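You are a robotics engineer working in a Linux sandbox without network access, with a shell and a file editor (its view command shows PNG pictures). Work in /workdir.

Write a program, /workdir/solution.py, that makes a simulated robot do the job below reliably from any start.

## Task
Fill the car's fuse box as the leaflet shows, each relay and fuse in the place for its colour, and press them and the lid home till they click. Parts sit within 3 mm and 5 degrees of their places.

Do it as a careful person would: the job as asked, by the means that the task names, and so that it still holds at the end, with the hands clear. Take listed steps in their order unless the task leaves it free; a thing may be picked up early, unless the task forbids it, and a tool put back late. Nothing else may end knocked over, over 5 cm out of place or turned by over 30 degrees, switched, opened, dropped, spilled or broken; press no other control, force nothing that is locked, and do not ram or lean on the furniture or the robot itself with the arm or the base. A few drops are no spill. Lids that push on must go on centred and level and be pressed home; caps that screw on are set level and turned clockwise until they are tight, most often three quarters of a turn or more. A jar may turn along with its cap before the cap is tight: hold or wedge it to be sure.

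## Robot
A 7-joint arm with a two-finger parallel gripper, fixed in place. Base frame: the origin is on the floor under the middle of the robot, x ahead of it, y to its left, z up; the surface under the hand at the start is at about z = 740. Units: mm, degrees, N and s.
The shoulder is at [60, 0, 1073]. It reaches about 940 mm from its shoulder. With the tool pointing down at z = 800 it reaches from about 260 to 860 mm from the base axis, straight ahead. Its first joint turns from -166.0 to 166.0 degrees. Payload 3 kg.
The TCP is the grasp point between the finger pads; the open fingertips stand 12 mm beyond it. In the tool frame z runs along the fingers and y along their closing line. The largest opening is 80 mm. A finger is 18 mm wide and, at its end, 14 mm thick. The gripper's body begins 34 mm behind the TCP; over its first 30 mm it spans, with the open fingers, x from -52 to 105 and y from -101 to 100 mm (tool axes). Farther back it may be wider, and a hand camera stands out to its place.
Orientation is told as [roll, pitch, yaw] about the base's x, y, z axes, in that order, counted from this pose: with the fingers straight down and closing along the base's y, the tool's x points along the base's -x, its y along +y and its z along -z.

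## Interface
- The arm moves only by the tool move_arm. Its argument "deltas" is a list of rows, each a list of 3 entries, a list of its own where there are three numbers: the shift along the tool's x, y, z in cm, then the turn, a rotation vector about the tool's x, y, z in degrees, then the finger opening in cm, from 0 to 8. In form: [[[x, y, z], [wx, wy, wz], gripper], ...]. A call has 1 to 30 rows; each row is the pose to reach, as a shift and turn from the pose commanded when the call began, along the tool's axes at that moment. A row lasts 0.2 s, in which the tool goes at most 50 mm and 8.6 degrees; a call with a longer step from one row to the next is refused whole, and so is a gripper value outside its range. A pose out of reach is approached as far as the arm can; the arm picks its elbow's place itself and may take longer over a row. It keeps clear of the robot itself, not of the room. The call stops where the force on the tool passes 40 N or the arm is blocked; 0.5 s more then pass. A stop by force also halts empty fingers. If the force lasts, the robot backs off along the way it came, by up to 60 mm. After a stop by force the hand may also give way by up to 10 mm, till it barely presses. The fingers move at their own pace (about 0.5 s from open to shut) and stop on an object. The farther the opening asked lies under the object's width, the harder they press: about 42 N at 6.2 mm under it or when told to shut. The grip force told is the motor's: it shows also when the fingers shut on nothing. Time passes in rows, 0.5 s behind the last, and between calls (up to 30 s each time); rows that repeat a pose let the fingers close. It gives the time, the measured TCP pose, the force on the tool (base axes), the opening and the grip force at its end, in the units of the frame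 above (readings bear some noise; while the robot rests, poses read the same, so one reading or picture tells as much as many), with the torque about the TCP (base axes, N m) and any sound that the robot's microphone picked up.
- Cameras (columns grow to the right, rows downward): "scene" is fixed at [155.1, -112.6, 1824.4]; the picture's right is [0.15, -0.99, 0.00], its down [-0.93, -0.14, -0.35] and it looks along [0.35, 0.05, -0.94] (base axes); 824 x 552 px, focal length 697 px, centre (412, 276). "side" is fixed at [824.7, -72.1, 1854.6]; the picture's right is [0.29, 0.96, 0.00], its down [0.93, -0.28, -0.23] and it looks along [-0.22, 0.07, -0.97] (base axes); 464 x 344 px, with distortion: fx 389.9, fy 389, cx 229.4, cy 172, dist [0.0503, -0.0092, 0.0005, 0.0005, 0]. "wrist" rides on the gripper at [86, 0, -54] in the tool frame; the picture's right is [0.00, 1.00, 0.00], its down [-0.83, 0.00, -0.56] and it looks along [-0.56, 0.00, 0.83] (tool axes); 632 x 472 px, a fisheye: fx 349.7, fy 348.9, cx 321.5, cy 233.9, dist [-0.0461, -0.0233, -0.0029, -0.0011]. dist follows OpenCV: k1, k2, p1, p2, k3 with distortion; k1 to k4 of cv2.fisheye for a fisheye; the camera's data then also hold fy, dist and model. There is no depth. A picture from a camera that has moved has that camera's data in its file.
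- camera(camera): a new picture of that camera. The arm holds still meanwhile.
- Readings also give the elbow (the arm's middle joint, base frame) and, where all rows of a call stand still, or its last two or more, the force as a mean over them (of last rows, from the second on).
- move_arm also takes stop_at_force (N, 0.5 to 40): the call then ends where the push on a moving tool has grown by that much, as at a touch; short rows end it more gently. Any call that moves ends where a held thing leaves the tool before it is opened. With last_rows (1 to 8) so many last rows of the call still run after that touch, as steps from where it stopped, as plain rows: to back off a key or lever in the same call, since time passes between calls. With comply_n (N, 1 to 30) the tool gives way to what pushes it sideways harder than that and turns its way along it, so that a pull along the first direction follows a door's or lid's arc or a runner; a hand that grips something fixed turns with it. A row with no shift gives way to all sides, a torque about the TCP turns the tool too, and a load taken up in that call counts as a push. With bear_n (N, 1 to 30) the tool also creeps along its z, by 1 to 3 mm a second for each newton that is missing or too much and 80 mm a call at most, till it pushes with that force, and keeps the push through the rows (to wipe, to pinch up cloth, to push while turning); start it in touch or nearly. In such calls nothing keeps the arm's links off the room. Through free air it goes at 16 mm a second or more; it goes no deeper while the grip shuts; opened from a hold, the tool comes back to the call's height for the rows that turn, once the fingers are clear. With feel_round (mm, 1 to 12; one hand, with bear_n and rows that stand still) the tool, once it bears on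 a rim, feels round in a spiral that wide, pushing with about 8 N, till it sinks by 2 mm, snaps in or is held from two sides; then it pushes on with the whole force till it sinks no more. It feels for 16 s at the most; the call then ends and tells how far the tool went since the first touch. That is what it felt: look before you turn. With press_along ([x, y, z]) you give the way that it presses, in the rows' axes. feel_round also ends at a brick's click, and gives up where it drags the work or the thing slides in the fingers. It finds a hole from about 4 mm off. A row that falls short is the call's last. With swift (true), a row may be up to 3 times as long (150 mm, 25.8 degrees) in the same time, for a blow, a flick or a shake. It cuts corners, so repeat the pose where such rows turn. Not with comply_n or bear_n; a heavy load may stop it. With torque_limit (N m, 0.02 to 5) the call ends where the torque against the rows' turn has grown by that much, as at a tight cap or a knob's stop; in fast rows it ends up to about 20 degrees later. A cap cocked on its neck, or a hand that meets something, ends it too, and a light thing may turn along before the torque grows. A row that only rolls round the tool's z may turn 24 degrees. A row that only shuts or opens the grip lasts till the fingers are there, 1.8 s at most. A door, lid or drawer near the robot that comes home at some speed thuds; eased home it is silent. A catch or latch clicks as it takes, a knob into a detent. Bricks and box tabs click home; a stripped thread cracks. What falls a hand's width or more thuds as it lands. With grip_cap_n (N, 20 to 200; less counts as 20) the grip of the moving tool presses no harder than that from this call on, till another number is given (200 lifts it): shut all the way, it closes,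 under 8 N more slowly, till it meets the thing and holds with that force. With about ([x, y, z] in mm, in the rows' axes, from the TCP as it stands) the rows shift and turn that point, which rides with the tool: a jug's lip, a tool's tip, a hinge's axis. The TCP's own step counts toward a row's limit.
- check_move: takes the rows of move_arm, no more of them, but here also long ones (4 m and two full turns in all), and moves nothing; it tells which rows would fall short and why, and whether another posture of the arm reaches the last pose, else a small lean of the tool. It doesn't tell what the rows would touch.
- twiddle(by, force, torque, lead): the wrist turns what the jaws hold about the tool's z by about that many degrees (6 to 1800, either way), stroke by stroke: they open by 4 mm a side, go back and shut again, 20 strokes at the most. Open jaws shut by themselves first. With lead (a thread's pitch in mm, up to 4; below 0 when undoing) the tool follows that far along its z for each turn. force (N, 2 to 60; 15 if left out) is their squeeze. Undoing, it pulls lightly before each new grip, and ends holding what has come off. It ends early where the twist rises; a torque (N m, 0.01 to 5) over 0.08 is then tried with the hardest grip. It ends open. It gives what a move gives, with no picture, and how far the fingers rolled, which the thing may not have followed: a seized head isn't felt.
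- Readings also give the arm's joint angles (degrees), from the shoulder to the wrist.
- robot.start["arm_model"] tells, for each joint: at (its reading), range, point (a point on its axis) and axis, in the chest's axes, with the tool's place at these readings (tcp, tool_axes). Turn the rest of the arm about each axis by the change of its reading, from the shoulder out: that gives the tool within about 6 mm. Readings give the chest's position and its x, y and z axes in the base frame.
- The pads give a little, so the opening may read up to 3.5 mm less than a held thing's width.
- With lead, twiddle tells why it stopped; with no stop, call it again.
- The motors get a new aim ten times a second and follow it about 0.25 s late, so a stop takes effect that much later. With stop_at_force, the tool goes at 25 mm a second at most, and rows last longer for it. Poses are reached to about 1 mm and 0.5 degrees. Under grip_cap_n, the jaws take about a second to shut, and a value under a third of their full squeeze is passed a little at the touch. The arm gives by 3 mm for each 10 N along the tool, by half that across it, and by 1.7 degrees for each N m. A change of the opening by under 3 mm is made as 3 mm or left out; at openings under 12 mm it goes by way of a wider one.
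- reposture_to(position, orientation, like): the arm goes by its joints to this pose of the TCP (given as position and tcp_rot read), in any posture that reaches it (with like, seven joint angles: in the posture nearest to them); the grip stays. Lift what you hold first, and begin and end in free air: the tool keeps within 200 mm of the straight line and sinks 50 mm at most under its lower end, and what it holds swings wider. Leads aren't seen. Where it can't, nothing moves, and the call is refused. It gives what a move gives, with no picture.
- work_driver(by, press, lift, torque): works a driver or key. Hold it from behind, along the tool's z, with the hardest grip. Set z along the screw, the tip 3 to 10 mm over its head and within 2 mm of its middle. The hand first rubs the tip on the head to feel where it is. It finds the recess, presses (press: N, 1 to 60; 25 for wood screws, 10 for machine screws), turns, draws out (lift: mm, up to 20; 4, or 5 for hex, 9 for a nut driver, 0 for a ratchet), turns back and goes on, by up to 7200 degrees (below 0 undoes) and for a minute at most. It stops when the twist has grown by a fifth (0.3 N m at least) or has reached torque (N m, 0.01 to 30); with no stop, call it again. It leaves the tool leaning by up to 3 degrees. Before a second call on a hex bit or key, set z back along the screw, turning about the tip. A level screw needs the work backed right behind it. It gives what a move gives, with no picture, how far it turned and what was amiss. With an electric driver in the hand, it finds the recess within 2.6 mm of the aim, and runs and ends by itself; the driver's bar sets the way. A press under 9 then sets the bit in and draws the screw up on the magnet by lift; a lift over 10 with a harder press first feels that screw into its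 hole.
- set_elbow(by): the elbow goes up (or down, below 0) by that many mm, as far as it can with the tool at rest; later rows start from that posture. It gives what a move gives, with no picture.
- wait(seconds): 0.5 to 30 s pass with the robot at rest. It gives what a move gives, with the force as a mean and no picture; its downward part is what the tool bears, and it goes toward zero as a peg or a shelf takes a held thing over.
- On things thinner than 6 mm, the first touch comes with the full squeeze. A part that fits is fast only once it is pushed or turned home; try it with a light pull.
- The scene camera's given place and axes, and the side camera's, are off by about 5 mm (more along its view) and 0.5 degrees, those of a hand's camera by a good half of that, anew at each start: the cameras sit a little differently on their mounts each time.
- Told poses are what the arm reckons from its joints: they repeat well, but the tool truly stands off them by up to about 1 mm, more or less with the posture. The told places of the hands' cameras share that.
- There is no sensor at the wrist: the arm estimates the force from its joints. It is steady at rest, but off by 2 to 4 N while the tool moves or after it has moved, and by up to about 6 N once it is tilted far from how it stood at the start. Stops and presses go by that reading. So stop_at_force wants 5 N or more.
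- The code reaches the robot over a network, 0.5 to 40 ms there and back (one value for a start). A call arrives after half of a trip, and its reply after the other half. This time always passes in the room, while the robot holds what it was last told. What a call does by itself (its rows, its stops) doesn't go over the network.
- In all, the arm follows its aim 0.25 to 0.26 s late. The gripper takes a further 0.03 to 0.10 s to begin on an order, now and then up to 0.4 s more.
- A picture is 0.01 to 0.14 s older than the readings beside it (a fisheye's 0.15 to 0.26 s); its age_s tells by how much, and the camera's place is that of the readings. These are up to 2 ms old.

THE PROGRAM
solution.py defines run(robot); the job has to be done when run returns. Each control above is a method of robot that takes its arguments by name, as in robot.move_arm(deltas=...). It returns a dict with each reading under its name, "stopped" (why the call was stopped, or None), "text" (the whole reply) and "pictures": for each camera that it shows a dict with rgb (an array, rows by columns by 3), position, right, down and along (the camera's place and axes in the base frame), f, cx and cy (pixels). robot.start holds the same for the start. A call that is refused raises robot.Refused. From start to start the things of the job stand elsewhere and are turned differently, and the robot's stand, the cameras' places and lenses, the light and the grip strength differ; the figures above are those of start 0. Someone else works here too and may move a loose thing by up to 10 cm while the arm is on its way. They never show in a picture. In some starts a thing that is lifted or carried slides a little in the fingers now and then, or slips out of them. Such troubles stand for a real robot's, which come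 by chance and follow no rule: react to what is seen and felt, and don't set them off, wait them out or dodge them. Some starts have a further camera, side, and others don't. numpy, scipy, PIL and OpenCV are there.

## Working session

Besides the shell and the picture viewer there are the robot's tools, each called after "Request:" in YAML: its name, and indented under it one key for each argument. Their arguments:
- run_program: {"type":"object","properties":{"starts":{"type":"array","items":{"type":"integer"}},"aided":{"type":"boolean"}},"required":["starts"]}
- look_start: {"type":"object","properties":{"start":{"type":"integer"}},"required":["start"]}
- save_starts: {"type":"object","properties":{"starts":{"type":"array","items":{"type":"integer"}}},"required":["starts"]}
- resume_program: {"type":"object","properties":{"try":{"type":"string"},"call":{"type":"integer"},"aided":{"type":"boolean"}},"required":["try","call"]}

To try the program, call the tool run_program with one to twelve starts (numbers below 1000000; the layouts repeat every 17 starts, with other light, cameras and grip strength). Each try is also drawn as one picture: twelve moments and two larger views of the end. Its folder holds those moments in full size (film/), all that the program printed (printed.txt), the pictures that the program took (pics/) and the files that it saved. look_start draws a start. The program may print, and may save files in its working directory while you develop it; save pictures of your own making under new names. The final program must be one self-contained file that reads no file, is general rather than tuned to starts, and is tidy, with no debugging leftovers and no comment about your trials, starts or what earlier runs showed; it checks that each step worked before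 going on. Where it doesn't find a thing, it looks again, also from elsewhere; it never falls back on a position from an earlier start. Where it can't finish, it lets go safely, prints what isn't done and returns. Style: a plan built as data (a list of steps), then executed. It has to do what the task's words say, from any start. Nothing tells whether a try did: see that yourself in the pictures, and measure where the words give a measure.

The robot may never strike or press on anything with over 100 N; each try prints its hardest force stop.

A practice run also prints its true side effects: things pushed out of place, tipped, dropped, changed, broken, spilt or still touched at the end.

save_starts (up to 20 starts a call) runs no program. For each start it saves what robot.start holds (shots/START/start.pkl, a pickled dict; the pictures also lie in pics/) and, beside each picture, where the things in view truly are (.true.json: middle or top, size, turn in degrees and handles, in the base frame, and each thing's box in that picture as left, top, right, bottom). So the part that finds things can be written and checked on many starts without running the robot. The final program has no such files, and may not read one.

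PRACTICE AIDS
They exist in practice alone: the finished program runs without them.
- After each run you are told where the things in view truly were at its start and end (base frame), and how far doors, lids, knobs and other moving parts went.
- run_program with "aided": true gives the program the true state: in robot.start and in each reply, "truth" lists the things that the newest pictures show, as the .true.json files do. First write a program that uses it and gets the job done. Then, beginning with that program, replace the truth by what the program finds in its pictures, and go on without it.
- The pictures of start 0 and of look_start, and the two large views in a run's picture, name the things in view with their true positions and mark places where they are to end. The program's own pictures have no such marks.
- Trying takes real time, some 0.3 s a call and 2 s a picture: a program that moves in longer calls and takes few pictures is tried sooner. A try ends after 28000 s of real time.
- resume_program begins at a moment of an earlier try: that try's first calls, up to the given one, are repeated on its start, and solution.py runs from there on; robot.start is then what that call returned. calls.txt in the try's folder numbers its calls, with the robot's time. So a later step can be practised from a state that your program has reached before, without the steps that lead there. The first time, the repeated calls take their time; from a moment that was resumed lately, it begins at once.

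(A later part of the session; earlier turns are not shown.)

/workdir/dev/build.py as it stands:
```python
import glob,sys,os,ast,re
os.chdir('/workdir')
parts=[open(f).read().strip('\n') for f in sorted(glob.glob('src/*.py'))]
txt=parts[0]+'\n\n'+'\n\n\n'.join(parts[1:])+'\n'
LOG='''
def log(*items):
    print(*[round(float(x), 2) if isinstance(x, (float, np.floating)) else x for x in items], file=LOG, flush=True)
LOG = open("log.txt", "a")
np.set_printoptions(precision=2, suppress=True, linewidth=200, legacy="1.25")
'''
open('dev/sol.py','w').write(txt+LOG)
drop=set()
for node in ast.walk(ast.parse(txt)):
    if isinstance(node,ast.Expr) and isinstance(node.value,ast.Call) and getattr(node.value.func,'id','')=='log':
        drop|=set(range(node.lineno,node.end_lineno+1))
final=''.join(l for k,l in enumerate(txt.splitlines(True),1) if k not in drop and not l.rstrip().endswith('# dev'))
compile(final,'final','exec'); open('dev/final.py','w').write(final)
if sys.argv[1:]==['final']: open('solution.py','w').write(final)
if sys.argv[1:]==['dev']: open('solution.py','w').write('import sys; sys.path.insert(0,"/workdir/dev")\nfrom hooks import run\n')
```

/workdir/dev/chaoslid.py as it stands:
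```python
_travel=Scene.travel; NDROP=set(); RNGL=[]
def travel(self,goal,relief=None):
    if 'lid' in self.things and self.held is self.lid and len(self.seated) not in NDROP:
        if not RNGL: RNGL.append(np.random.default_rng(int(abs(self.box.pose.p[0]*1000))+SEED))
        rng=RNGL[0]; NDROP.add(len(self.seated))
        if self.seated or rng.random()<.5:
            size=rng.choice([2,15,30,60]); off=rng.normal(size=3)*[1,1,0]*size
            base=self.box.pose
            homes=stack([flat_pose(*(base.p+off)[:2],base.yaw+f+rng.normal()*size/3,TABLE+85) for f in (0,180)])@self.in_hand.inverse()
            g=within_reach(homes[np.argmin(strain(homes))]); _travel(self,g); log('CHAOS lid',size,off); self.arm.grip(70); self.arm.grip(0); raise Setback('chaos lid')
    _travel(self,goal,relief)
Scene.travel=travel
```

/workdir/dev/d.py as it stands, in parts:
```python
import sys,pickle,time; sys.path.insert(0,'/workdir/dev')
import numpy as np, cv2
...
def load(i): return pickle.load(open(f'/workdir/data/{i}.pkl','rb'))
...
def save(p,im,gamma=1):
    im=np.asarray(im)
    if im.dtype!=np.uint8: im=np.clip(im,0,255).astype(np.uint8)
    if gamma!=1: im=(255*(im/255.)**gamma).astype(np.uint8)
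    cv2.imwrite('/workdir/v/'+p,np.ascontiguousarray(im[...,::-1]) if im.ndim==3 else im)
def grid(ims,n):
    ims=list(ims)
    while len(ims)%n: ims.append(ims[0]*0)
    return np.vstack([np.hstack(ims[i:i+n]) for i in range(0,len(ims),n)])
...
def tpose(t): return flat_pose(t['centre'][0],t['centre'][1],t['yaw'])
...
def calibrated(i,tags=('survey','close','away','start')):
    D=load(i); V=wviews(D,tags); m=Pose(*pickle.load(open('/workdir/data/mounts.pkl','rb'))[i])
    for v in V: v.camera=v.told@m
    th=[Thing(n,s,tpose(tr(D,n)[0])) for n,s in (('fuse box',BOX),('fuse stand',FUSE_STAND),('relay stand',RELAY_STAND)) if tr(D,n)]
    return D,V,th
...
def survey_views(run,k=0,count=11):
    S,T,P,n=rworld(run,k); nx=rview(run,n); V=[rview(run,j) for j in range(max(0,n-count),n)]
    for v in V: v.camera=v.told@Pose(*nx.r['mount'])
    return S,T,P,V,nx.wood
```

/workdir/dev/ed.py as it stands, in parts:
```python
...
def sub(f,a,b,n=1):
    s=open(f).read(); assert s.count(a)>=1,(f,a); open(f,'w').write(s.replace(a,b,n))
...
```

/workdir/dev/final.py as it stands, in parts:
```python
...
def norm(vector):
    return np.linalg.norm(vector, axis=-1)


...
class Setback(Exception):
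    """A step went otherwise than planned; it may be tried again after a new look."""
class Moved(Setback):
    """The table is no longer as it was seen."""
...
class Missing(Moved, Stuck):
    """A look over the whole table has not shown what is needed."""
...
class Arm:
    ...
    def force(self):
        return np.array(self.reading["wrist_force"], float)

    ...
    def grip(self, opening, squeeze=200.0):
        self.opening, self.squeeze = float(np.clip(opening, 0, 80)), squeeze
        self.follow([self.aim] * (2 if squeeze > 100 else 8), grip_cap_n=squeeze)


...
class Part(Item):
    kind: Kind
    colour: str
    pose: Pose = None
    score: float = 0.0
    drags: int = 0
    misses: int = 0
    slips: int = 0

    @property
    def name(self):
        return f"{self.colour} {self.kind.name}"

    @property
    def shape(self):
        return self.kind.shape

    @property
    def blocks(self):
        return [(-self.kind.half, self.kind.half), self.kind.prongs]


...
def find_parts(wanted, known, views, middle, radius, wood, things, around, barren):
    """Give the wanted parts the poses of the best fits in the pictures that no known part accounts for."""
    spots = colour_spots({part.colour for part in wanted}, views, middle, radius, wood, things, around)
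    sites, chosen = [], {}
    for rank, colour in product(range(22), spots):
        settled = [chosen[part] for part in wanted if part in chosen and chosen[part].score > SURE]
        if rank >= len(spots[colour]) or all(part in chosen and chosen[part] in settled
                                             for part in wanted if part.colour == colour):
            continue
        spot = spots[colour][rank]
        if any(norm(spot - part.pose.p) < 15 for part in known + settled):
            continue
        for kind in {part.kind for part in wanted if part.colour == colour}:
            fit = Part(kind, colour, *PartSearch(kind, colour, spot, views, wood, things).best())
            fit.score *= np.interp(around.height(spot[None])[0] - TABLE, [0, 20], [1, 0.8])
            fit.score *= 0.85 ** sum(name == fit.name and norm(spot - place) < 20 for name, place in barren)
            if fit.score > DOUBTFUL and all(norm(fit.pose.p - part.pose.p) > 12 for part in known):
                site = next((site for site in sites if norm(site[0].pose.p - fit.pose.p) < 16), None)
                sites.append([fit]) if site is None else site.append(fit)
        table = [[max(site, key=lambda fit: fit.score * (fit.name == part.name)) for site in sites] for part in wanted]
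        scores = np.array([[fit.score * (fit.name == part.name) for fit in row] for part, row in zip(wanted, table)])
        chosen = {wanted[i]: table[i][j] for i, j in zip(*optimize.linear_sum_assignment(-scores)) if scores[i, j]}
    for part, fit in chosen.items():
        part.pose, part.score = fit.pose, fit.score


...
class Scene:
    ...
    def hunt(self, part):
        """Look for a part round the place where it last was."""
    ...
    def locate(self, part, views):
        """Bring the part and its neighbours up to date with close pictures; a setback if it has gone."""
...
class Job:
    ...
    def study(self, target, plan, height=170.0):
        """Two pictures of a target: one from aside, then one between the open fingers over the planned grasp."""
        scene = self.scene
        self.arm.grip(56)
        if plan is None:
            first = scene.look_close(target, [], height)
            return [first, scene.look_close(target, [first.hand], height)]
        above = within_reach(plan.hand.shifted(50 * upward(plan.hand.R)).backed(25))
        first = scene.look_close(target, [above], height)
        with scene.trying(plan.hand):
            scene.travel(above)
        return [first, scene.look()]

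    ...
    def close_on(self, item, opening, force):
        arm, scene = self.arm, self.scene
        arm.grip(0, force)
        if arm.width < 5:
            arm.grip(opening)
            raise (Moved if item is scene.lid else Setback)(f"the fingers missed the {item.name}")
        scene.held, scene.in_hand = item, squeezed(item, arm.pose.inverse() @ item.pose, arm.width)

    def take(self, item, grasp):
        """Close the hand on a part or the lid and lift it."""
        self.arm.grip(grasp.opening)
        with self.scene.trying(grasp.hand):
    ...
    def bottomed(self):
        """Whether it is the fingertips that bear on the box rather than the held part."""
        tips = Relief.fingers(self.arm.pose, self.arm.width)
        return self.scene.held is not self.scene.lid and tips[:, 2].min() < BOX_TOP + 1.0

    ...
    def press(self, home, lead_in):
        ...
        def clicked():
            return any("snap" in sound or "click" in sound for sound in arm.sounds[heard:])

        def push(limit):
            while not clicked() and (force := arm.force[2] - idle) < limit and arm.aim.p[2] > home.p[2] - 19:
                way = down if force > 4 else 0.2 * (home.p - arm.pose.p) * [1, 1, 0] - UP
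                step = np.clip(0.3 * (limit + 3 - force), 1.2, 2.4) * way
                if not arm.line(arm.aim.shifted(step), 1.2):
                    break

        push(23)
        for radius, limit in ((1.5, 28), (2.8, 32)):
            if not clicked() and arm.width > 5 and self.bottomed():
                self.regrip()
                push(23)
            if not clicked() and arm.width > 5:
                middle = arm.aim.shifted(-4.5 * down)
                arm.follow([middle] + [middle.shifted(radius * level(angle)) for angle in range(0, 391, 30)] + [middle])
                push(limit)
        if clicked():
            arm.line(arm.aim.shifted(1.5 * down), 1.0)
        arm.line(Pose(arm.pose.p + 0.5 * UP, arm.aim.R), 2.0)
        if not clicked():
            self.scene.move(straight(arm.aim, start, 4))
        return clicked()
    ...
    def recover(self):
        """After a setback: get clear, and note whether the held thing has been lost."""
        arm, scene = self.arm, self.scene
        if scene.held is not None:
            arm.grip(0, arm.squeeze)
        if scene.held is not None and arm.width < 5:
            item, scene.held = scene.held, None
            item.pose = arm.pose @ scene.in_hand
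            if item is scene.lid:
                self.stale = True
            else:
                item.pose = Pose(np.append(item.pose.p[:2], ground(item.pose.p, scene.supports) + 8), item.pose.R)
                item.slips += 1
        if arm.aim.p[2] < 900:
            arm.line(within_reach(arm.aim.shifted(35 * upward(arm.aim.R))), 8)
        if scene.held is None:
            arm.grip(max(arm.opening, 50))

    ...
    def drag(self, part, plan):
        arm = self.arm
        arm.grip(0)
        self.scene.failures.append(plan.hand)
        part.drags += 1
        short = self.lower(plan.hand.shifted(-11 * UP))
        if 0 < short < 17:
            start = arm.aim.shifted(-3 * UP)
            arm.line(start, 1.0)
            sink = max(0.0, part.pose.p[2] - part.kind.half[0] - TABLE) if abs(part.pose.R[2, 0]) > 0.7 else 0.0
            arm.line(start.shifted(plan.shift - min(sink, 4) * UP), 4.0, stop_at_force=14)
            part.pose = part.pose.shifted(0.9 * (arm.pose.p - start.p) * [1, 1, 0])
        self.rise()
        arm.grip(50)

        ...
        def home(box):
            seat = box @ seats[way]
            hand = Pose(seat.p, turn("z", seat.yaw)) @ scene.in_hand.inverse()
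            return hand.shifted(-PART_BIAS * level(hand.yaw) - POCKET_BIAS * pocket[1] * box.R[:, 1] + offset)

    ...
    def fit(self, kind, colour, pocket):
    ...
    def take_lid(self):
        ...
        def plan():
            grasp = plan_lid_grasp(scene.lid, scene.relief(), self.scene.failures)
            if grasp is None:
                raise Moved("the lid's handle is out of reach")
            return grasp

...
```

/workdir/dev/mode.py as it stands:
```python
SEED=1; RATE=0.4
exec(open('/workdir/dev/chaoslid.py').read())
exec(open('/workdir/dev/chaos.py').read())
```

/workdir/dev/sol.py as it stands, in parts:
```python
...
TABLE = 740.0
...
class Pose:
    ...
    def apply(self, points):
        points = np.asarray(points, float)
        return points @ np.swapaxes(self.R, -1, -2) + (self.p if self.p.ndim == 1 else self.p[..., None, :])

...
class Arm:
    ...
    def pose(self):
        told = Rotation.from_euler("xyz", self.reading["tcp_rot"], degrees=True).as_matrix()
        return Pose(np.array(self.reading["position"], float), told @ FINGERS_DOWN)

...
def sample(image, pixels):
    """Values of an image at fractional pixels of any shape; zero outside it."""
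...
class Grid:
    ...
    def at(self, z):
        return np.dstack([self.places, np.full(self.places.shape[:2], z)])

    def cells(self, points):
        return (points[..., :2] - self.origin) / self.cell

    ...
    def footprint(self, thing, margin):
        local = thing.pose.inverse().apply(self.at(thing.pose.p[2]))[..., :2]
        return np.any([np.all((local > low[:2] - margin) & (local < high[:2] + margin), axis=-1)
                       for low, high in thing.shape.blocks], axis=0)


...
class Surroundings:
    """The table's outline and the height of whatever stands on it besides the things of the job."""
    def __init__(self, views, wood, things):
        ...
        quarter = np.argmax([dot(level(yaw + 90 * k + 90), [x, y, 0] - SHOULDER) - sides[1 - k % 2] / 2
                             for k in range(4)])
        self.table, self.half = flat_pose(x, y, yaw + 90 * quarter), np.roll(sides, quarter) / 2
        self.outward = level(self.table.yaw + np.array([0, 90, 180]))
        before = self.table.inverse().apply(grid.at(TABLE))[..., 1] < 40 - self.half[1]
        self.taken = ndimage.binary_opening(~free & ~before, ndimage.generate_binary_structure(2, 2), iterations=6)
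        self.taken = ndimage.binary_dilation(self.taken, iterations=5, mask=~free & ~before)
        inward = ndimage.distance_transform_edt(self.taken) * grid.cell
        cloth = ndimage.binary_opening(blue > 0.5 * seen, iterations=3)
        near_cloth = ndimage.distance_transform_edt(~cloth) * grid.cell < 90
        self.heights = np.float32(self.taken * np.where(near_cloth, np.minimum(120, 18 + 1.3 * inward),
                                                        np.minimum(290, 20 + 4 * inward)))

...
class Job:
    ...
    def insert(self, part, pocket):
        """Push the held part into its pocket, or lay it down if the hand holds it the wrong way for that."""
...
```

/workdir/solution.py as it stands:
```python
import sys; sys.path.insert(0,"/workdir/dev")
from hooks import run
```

View /workdir/v/a.png

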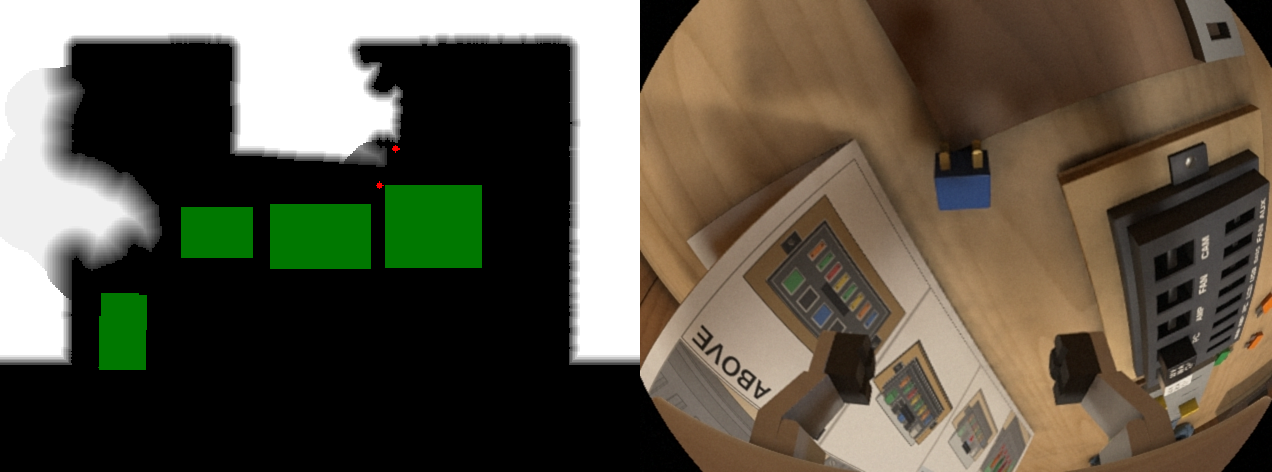

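```bash
cd /workdir; export OMP_NUM_THREADS=1 OPENBLAS_NUM_THREADS=1; ls runs | tr '\n' ' '; echo; cat > dev/clut.py <<'E'
import sys; sys.path.insert(0,'/workdir/dev')
from d import *
import glob,os
runs={}
for r in sorted(glob.glob('/workdir/runs/*_start*')):
    if glob.glob(r+'/world*') and int(sorted(glob.glob(r+'/world*'))[0][-7:-4])<=16: runs[int(r.split('start')[-1])%17]=os.path.basename(r)
ims=[]
for i in range(17):
    D=load(i)
    if i not in runs: print(i,'none'); continue
    S,T,P,V,wood=survey_views(runs[i],0,16)
    for t in T: t.name={'fuse box':'box'}.get(t.name,t.name)
    S=Surroundings(V,wood,T)
    im=np.dstack([np.clip(S.heights*.7+50*(S.heights>0),0,255)]*3).astype(np.uint8)
    for t in T: im[S.grid.footprint(t,0)]=(0,100,0)
    im=np.ascontiguousarray(im)
    out=[]
    for t in D['truth']:
        if t['name'].endswith(('fuse','relay','stand','lid','fuse box')) or 'size' not in t: continue
        q=tpose(t).apply(np.array([[-1,-1,0],[1,-1,0],[1,1,0],[-1,1,0]])*np.array(t['size'])/2)
        cv2.polylines(im,[np.int32(S.grid.cells(q))],True,(255,0,0),1); out.append((t['name'],t['size'][2]))
    for p in P: cv2.circle(im,tuple(np.int32(S.grid.cells(p.pose.p)).tolist()),2,(255,255,0),-1)
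    im=np.ascontiguousarray(np.rot90(im[::-1],1)[::1,::1][50:350,40:360]); cv2.putText(im,str(i),(3,14),0,.5,(0,255,255),1)
    ims.append(im); print(i,runs[i],out)
save('a.png',grid(ims,5))
E
python3 dev/clut.py
```

```text
002_start3 003_start0 004_start0 005_start0 006_start0 007_start0 008_start0 009_start0 010_start0 011_start0 012_start18 013_start18 014_start0 015_start17 015_start18 015_start19 015_start20 015_start21 015_start22 016_start23 016_start24 016_start25 016_start26 016_start27 016_start28 016_start29 016_start30 016_start31 016_start32 016_start33 017_start17 018_start17 018_start18 019_start17 019_start18 020_start19 020_start20 020_start21 020_start22 021_start17 021_start19 021_start20 021_start22 022_start17 022_start20 022_start23 022_start24 022_start25 022_start26 023_start21 023_start27 023_start28 023_start29 023_start30 023_start31 023_start32 023_start33 024_start21 025_start35 025_start36 026_start21 027_start21 027_start4 028_start21 028_start4 029_start4 030_start21 030_start38 030_start4 031_start17 031_start18 031_start19 031_start20 032_start17 032_start18 032_start19 032_start20 032_start22 032_start23 032_start24 032_start25 032_start26 032_start27 032_start28 032_start29 033_start17 033_start18 033_start20 033_start24 033_start27 033_start30 
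0 033_start17 [('fuse box leaflet', 265.0)]
1 033_start18 [('fuse box leaflet', 265.0)]
2 032_start19 []
3 033_start20 [('fuse box leaflet', 265.0)]
4 030_start4 []
5 032_start22 [('fuse box leaflet', 265.0)]
6 032_start23 [('fuse box leaflet', 265.0)]
7 033_start24 [('fuse box leaflet', 265.0)]
8 032_start25 [('fuse box leaflet', 265.0)]
9 032_start26 [('fuse box leaflet', 265.0)]
10 033_start27 [('fuse box leaflet', 265.0)]
11 032_start28 [('fuse box leaflet', 265.0)]
12 032_start29 [('fuse box leaflet', 265.0)]
13 033_start30 [('fuse box leaflet', 265.0)]
14 023_start31 [('fuse box leaflet', 265.0)]
15 023_start32 [('fuse box leaflet', 265.0)]
16 023_start33 [('fuse box leaflet', 265.0)]
```

View /workdir/v/a.png

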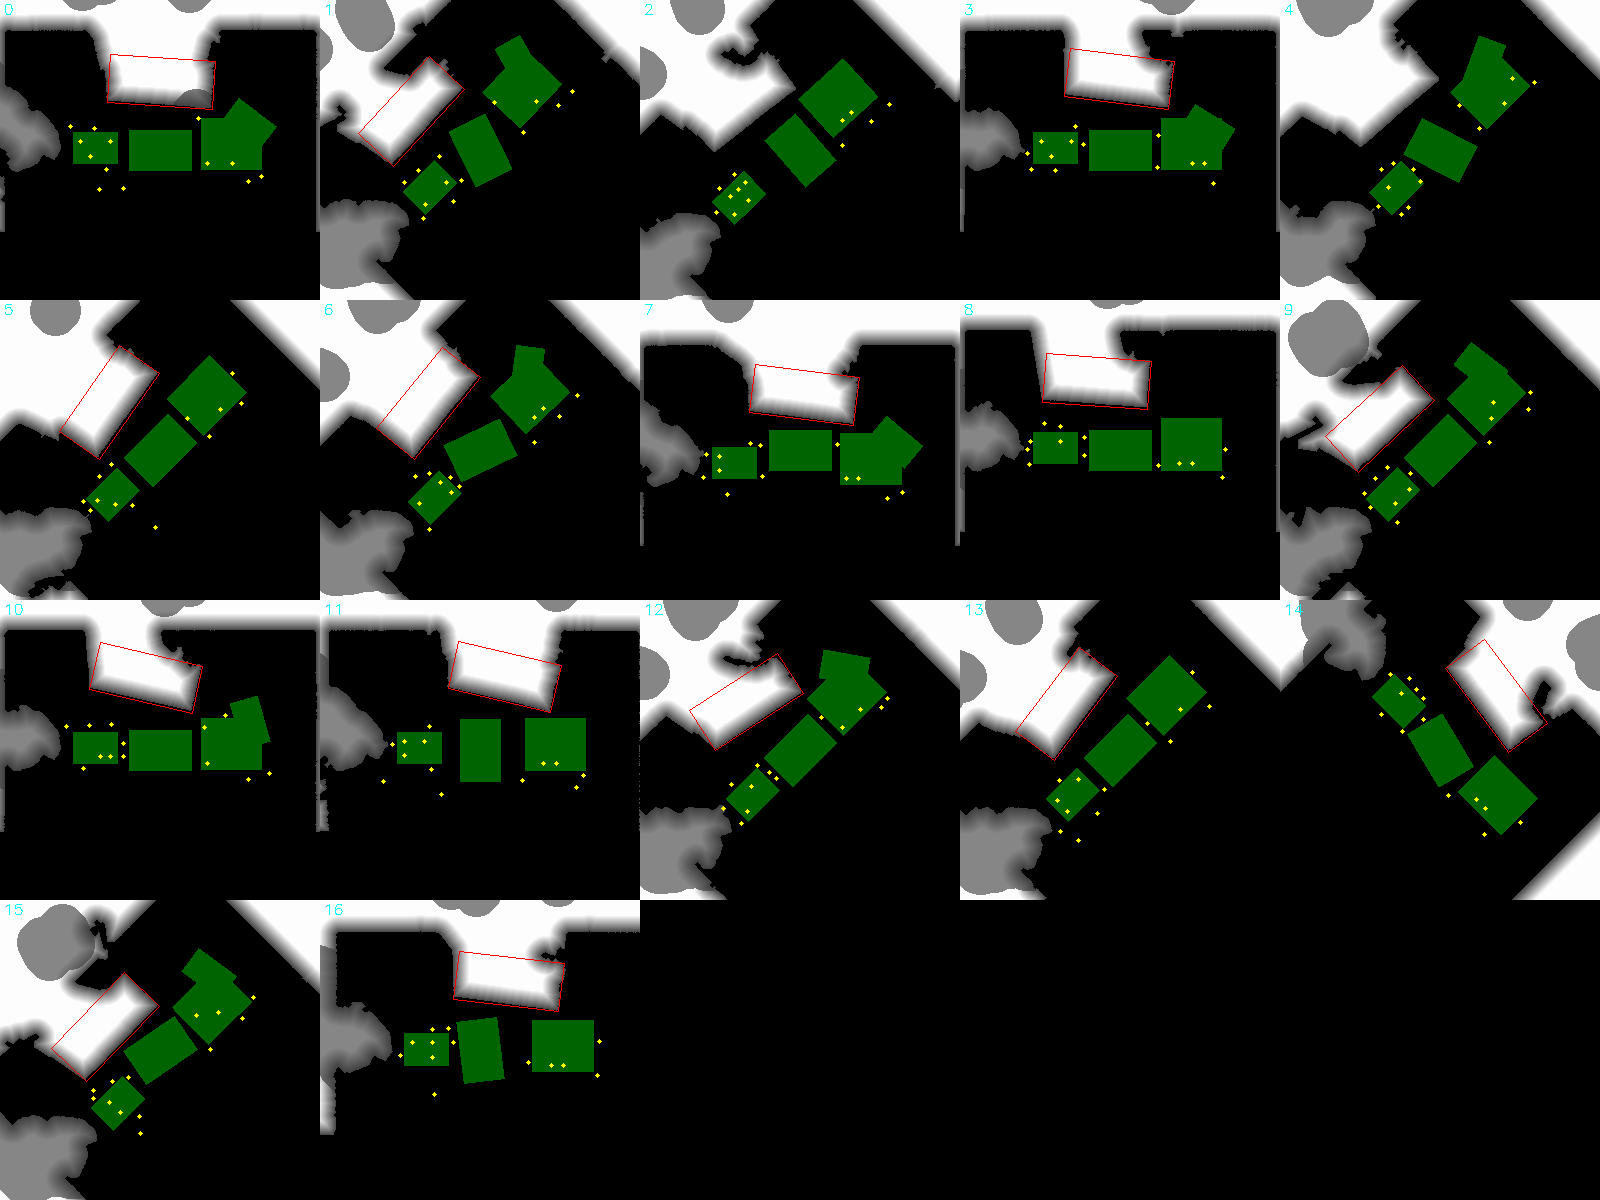

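```bash
cd /workdir; export OMP_NUM_THREADS=1 OPENBLAS_NUM_THREADS=1; cat dev/ed.py; python3 - <<'E'
import sys; sys.path.insert(0,'/workdir/dev')
from ed import *
sub(V,'''        cloth = ndimage.binary_opening(blue > 0.5 * seen, iterations=3)
''','''        in_front = [grid.cells(grid.at(TABLE) - k * grid.cell * self.outward[1]) for k in range(18)]
        depth = np.cumprod(sample(np.float32(self.taken), np.array(in_front)), axis=0).sum(axis=0) * grid.cell
        cloth = ndimage.binary_opening(blue > 0.5 * seen, iterations=7)
''')
sub(V,'np.minimum(290, 20 + 4 * inward)))','np.minimum(290, 20 + 4 * np.maximum(inward, depth))))')
E
python3 dev/build.py dev; python3 dev/clut.py >/dev/null; sed -n 590,625p runs/033_start18/log.txt | sed 's/  */ /g' | cut -c1-200; echo; sed -n 366,380p runs/033_start20/log.txt | sed 's/  */ /g' | cut -c1-200
```

```text
import os; os.chdir('/workdir')
def sub(f,a,b,n=1):
    s=open(f).read(); assert s.count(a)>=1,(f,a); open(f,'w').write(s.replace(a,b,n))
def between(f,a,b,new):
    s=open(f).read(); i=s.index(a); j=s.index(b,i) if b else len(s); open(f,'w').write(s[:i]+new+s[j:])
G,A,C,F,T,P,V,R,L,S,J=['src/'+n+'.py' for n in '10_geometry 20_arm 30_camera 40_fit 45_things 50_parts 55_survey 60_space 65_plans 70_scene 80_job'.split()]
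check lid 363 0.5 [-0.16 0.51 0. ] 0.11
measure yellow fuse 2 0.65 [140.62 476.05 793.1 ] [-6.02 0.47 -5.13] [-1. 0. -0.]
take yellow fuse 200.0 1.13 [44. 72. 0.] short 0.0 off [0.06 0.44 0.5 ] width 29.0
 width 28.2 [ 2.1 2.9 -2.5]
view 185 [458.4 364.4 856.7] [146. -18. 0.] t 1830.0 elbow -10 q [ 33 21 6 124 22 43 -125] [ 25. 43. -127.]
 held yellow fuse 0.68 [-3.76 0.42 12.72] [ 0.02 0.42 -0.27] [0.46 0.45 0.04] 0.0
view 186 [517.3 383.6 830.8] [-153. -19. 1.] t 1837.9 elbow -20 q [ 32 37 8 100 -2 62 -166] [ 4. 62. -170.]
check box 370 0.51 [-0.49 -1.15 0. ] -0.12
 box 0.62 [ 0.01 -0.43 -0.84] [ 0.03 -0.14 0.13]
 held yellow fuse 0.71 [-4.13 1. 12.73] [-0.37 0.57 0.01] [-0.29 1.13 -0.42] 0.0
insert yellow fuse [-153. -18. 0.] [516.77 382.04 805.9 ]
 push [-0.07 -0.04 9.8 ] [ 1.8 2.8 -1.8]
 push [ 0.03 -0.04 7. ] [ 1.1 2.4 -1.6]
 push [0.23 0.06 6.4 ] [1. 3.7 2.4]
 push [ 0.23 -0.04 6.4 ] [1.4 2.6 6.8]
 push [ 0.33 -0.04 6.3 ] [ 0.6 2. 10.8]
 push [0.43 0.06 6.3 ] [ 0.1 2.8 14.9]
 push [0.63 0.16 6.2 ] [ 0.4 1.6 20.8]
 push [1.23 0.56 5.5 ] [ 1.4 1.7 21.9]
 push [0.83 0.36 5.6 ] [ 1.2 1.9 16.9]
 push [1.23 0.46 5.3 ] [ 0.9 3.1 22.7]
 push [1.43 0.66 5.1 ] [ 2.1 2.5 24. ]
 push [2.13 1.26 4.2 ] [ 4.6 4.4 24.9]
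 push [2.73 1.46 3.8 ] [ 5.4 6.2 25.8]
 push [2.83 1.56 3.6 ] [ 6.7 5.6 27.8]
 push [2.83 1.46 3.5 ] [ 7.5 7.6 22.4]
 push [2.93 1.66 3.2 ] [ 5.8 6.3 28.6]
 push [3.83 2.06 2.2 ] [ 8.1 9.5 28.5]
 press [4.63 2.46 0. ] [1.7 3.8 0.4] 28.2 [] stopped in row 2: the force on the tool passed its limit at 40 N (the readings are from after the stop); the commanded pose is now the measured one
!!!!! the yellow fuse did not click [516.7 380.7 831.4] [-1.1 2.2 -1.6] -20.38

view 187 [457.4 362.5 856.3] [147. -19. 0.] t 1882.0 elbow -12 q [ 32 21 7 125 22 43 -126] [ 26. 44. -128.]
 held yellow fuse 0.76 [-6.2 1.01 11.29] [-2.44 0.59 -1.43] [ 0.43 -14.97 0.66] 0.18
view 188 [515.8 382.9 831.2] [-153. -4. 1.] t 1888.7 elbow -17 q [ 34 30 7 114 -5 40 -164] [ 0. 39. -167.]
check box 372 0.48 [0.55 0.24 0. ] 0.45
 box 0.61 [ 0.17 0.06 -1.13] [ 0.31 -0.73 -0.07]

search [('orange fuse', array([632., 21., 745.]), 0.65), ('yellow fuse', array([645., 70., 774.]), 0.59), ('green fuse', array([773., 76., 745.]), 0.65), ('yellow fuse', array([585., 149., 774.]), 0.6
view 99 [636.2 27.2 860.4] [57. 1. 0.] t 1048.1 elbow -37 q [-15 24 18 121 -12 37 -46] [ -1. 36. -54.]
view 100 [632. 22. 836.9] [-90. 12. -0.] t 1053.9 elbow 3 q [ 2 26 -1 121 21 35 73] [21. 35. 74.]
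check box 379 0.43 [-0.13 -0.05 0. ] -0.15
check fuse stand 332 0.57 [-0.22 0.26 0. ] 0.07
measure orange fuse 2 0.64 [632.16 21.31 745.82] [0.03 0.22 1.15] [-1. -0. -0.]
measure yellow fuse 2 0.7 [644.35 69.34 774.45] [-0.51 -0.22 0.32] [-0. -0. 1.]
 touch 8 9.61 [ 0.3 -1.5 1. ]
 touch 9 9.81 [ 0.6 -1.4 1. ]
drag orange fuse 3.1 [70. 0. 0.] [-90. 12. 0.] short 9.81
 dragged [24.6 -1. 2.7] [ 1. -0.3 -0.5] stopped in row 8: the force on the tool passed its limit at 40 N (the readings are from after the stop); the commanded pose is now the measured one
view 101 [660.3 24.7 861.8] [37. 0. 0.] t 1081.0 elbow -31 q [-11 27 14 116 -10 38 -28] [ 0. 38. -35.]
view 102 [661.1 20.7 828.5] [-85. 0. 0.] t 1086.0 elbow 24 q [ 11 30 -9 116 8 34 81] [ 0. 34. 86.]
check box 462 0.41 [0.36 0.09 0. ] -0.03
check fuse stand 298 0.56 [0.59 0.19 0. ] 0.14
```

View /workdir/v/a.png

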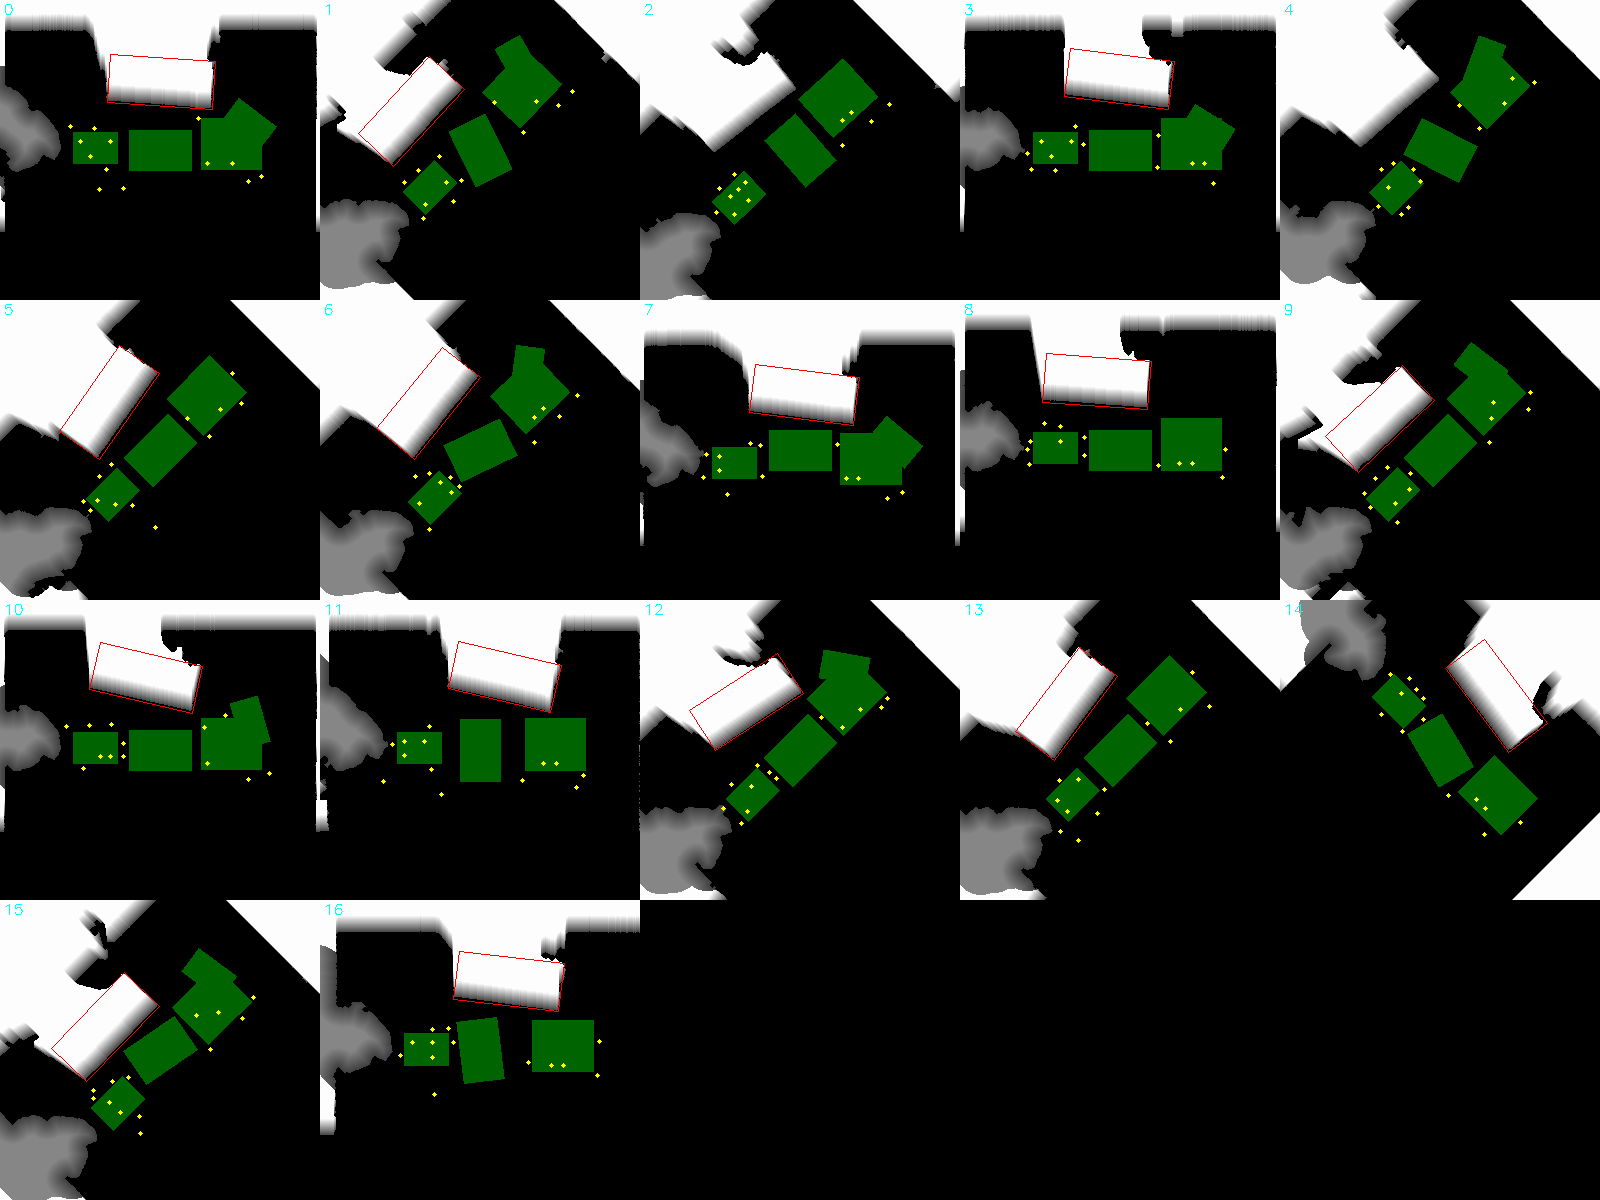

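```bash
cd /workdir; export OMP_NUM_THREADS=1 OPENBLAS_NUM_THREADS=1; grep -c "" /dev/null; grep -H "slipped out\|has slid" runs/0{2,3}*/log.txt | sed 's/\[.*//; s/runs.//; s/.log.txt:!*//' | sort | uniq -c | sort -k2 | head -50; python3 - <<'E'
import glob,re,numpy as np
ok=[];bad=[]
for f in sorted(glob.glob('/workdir/runs/0[23]*/log.txt')):
    m=0;lid=False;n=0
    for l in open(f):
        if l.startswith(('insert','close')): m=0; lid=l.startswith('close'); n=0
        if l.startswith('    push'):
            v=[float(x) for x in re.findall(r'-?\d+\.?\d*',l)[:3]]; m=max(m,np.hypot(v[0],v[1])); n+=1
        if l.startswith('  press'):
            (ok if 'snap' in l or 'click' in l else bad).append((round(m,1),n,lid,f.split('/')[3]))
a=np.array([o[0] for o in ok if not o[2]]); print(len(a),np.percentile(a,[50,90,99,100])); print(sorted(ok)[-14:]); print(bad)
E
```

```text
0
      1 021_start19 the red fuse has slid in the fingers 
      3 021_start20 the green fuse has slid in the fingers 
      1 022_start17 the blue fuse has slid in the fingers 
      3 022_start17 the green fuse has slid in the fingers 
      1 022_start17 the red fuse has slid in the fingers 
      1 022_start20 the green fuse has slid in the fingers 
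      1 022_start25 the blue fuse has slid in the fingers 
      1 023_start29 the green fuse has slid in the fingers 
      1 023_start33 the green relay has slid in the fingers 
392 [0.7   1.    1.609 2.7  ]
[(np.float64(1.3), 11, False, '020_start20'), (np.float64(1.4), 7, False, '021_start19'), (np.float64(1.4), 7, False, '031_start19'), (np.float64(1.4), 7, False, '033_start30'), (np.float64(1.4), 8, False, '022_start24'), (np.float64(1.4), 11, False, '033_start27'), (np.float64(1.4), 12, False, '021_start20'), (np.float64(1.4), 14, False, '021_start22'), (np.float64(1.5), 10, False, '022_start26'), (np.float64(1.6), 9, False, '020_start22'), (np.float64(1.7), 11, False, '021_start19'), (np.float64(1.8), 8, False, '021_start20'), (np.float64(1.9), 16, False, '033_start27'), (np.float64(2.7), 9, False, '023_start32')]
[(np.float64(0.7), 12, False, '020_start20'), (np.float64(0.9), 15, False, '021_start17'), (np.float64(1.4), 15, False, '021_start20'), (np.float64(1.3), 15, False, '021_start20'), (np.float64(1.6), 16, False, '021_start20'), (np.float64(0.9), 15, False, '021_start20'), (np.float64(1.9), 14, False, '021_start20'), (np.float64(1.6), 15, False, '021_start20'), (np.float64(2.2), 14, False, '021_start20'), (np.float64(1.8), 15, False, '021_start20'), (np.float64(2.0), 15, False, '021_start22'), (np.float64(0.3), 18, False, '022_start23'), (np.float64(2.1), 38, False, '023_start21'), (np.float64(2.5), 26, False, '023_start21'), (np.float64(0.6), 15, False, '023_start27'), (np.float64(4.7), 18, False, '023_start28'), (np.float64(1.4), 16, False, '031_start17'), (np.float64(1.0), 17, False, '031_start17'), (np.float64(1.5), 23, False, '031_start17'), (np.float64(0.8), 20, False, '031_start17'), (np.float64(0.9), 16, False, '031_start17'), (np.float64(0.7), 15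, False, '031_start17'), (np.float64(0.9), 18, False, '031_start17'), (np.float64(1.5), 16, False, '031_start17'), (np.float64(0.7), 15, False, '031_start19'), (np.float64(4.3), 17, False, '033_start18')]
```

```bash
cd /workdir; export OMP_NUM_THREADS=1 OPENBLAS_NUM_THREADS=1; python3 - <<'E'
import sys; sys.path.insert(0,'/workdir/dev')
from ed import *
sub(J,'''        def push(limit):
            while not clicked() and (force := arm.force[2] - idle) < limit and arm.aim.p[2] > home.p[2] - 19:
''','''        def hopeful():
            return not clicked() and arm.width > 5 and norm((arm.pose.p - home.p)[:2]) < 3.0

        def push(limit):
            while hopeful() and (force := arm.force[2] - idle) < limit and arm.aim.p[2] > home.p[2] - 19:
''')
sub(J,'if not clicked() and arm.width > 5 and self.bottomed():','if hopeful() and self.bottomed():')
sub(J,'''            if not clicked() and arm.width > 5:
''','''            if hopeful():
''')
sub(J,'UP), 4.0, stop_at_force=14)','UP), 2.2, stop_at_force=14)')
sub(J,'''                item.slips += 1
''','''                item.slips += 1
                item.lost = True
''')
sub(J,'''            arm.grip(opening)
            raise (Moved if item is scene.lid else Setback)(f"the fingers missed the {item.name}")
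''','''            arm.grip(opening)
            if item is scene.lid:
                raise Moved("the fingers missed the lid")
            item.lost = True
            scene.barren.append((item.name, item.pose.p))
            raise Setback(f"the fingers missed the {item.name}")
''')
sub(J,'''        scene = self.scene
        scene.locate(part, self.study(''','''        scene = self.scene
        if part.lost:
            scene.hunt(part)
        scene.locate(part, self.study(''')
sub(J,'''raise Moved("the lid's handle is out of reach")''','''raise Missing("the lid's handle is out of reach")''')
sub(T,'''    slips: int = 0
''','''    slips: int = 0
    lost: bool = False
''')
sub(V,'part.pose, part.score = fit.pose, fit.score','part.pose, part.score, part.lost = fit.pose, fit.score, False')
E
python3 dev/build.py dev; echo "" > dev/mode.py; awk 'length>120' dev/final.py | wc -l; python3 -m pyflakes dev/final.py 2>&1 | head; cat dev/sum.sh; cat runs/033_start18/printed.txt | tail -20 | cut -c1-300
```

```text
22
python3.13: No module named pyflakes
#!/bin/bash
for f in /workdir/runs/$1/log.txt; do echo "--- $(basename $(dirname $f)) views $(grep -c '^view' $f) elbow-calls $(grep -c '^elbow' $f) drags $(grep -c '^drag' $f) lays $(grep -c '^lay' $f)"; awk '/^view/{v=$2} /^!!!!!|^reach|^put down/{print v": "$0}' $f | sed 's/  */ /g; s/!!!!! //' | cut -c1-${2:-110} | head -${3:-14}; done
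Done.
```

```bash
cd /workdir; for f in src/*.py; do awk -v f=$f 'length>120 && $0 !~ /^ *log\(/ {print f":"NR": "$0}' $f; done; python3 - <<'E'
import ast,re,collections
t=open('/workdir/dev/final.py').read(); tree=ast.parse(t)
words=collections.Counter(re.findall(r'[A-Za-z_]\w*',t))
print([w for n in ast.walk(tree) for w in ([n.name] if isinstance(n,(ast.FunctionDef,ast.ClassDef)) else [n.id] if isinstance(n,ast.Name) and isinstance(n.ctx,ast.Store) else [a.asname or a.name for a in n.names] if isinstance(n,(ast.Import,ast.ImportFrom)) else [n.attr] if isinstance(n,ast.Attribute) and isinstance(n.ctx,ast.Store) else []) if words[w]<2])
for fn in ast.walk(tree):
    if isinstance(fn,ast.FunctionDef):
        st={n.id for n in ast.walk(fn) if isinstance(n,ast.Name) and isinstance(n.ctx,ast.Store)}|{a.arg for a in fn.args.args}
        ld={n.id for n in ast.walk(fn) if isinstance(n,ast.Name) and isinstance(n.ctx,ast.Load)}
        if st-ld-{'_','self'}: print(fn.name,st-ld-{'_','self'})
E
```

```text
src/20_arm.py:49:     return Posture(wrist, upper + fore - span, np.stack([bearing, np.degrees(dip), twist, bend, last], axis=-1), settled)
src/20_arm.py:68:     first, last = (np.array([reach(pose.p), azimuth(pose.p), pose.p[2], *posture(pose).angles]) for pose in (start, goal))
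src/55_survey.py:88:             found.append(fit_shape(shape, guess, views, ANYHOW if shape is LID else ON_TABLE, (8, 5, 3, 2, 1.5), others))
src/65_plans.py:27:     cost = (0.1 * np.clip(1.8 - gap, 0, 2) + 0.6 * (relief.gap(fingers, relief.easy) < 0.3) + 0.08 * np.clip(6 - relief.gap(body, relief.wide), 0, 6)
src/65_plans.py:85:         pitch=(0, -10, 10, -20, 20, -30, 30, 42), roll=(0, -6, 6, -12, 12, -20, 20), along=(0, -4, 4, -8, 8), gap=(5, 2.5))
src/65_plans.py:95:     costs = (np.array([0.4, 0.0, (1.0 if kind is FUSE else 3.0) + 1.5 * part.slips])[axis] + 0.03 * np.abs(skew) + 0.012 * np.abs(pitch) + 0.01 * np.abs(roll)
src/65_plans.py:103:             lack = np.max([0.8 - relief.gap(relief.fingers(trial, span), relief.tight) for span in (opening, width[index])]
src/65_plans.py:115:                 lambda k, cost: Grasp(trial[k], opening[k], width[index[k]], cost, 20.0 if axis[index[k]] == 2 else 200.0))
src/65_plans.py:133:     outline = pose.apply(np.vstack([surface(low + np.minimum(2, (high - low) / 2), high - np.minimum(2, (high - low) / 2), 7)
src/65_plans.py:139:     way_costs = (np.interp(relief.spacing(ends), [12, 25, 42], [3, 0.8, 0]) + 40 * blocked + 6 * smothered + 0.006 * length
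src/65_plans.py:192:     free = (relief.gap(fingers, relief.tight) > -0.8) & (relief.gap(body, relief.easy) > 1) & (relief.clutter_gap(body) > 0)
src/65_plans.py:231:         room = np.min([relief.gap(body, relief.easy), relief.clutter_gap(body), relief.around.off_walls(body) - 60], axis=0)
src/65_plans.py:313:     costs = (0.02 * np.abs(slant + pitch - 28) + 0.01 * np.abs(pitch) + 0.015 * np.abs(slant - 25) + 1.5 * (rise / height - 1)
src/65_plans.py:315:              + strain(hands) + shunned(hands, failures, 40) + np.where((slant + pitch > 3) & (slant + pitch < 45), 0, np.inf))
src/70_scene.py:166:             places = sorted(rounds.pop(0), key=lambda place: azimuth(place) * np.sign(bearing - azimuth(self.arm.aim.p)))
src/70_scene.py:221:                 seen = sum(len(m.index) for view in views if (m := match_edges(thing.shape, thing.pose, view, 1, others)))
src/70_scene.py:271:             pose, quality = max((fit_shape(LID, known.shifted(-slide * view.hand.R[2]), [seen], freedom, (4, 3, 2, 1.2), [fingers])
src/70_scene.py:281:         scores = patch.score(item.kind, trials, 0) / (7 * item.kind.half.sum()) - 0.006 * np.abs(across) - 0.002 * np.abs(tilt)
src/80_job.py:272:             return plan_lay(part.kind, scene.in_hand, arm.width, rests, berth_costs(rests, relief, scene.failures), relief)
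src/80_job.py:292:             return plan_seating(part.kind, scene.in_hand, arm.width, [scene.box.pose @ seat for seat in seats], scene.relief())
src/80_job.py:362:             hand = plan_station(scene.box, [part for part in scene.loose if part.pose], scene.relief(), scene.in_hand, self.scene.failures)
src/80_job.py:388:             homes = stack([flat_pose(*box.p[:2], box.yaw + flip, box.p[2] + 31) for flip in (0, 180)]) @ scene.in_hand.inverse()
['__matmul__', '__getitem__']
sight_box {'quality'}
pry {'scene'}
lay {'short'}
```

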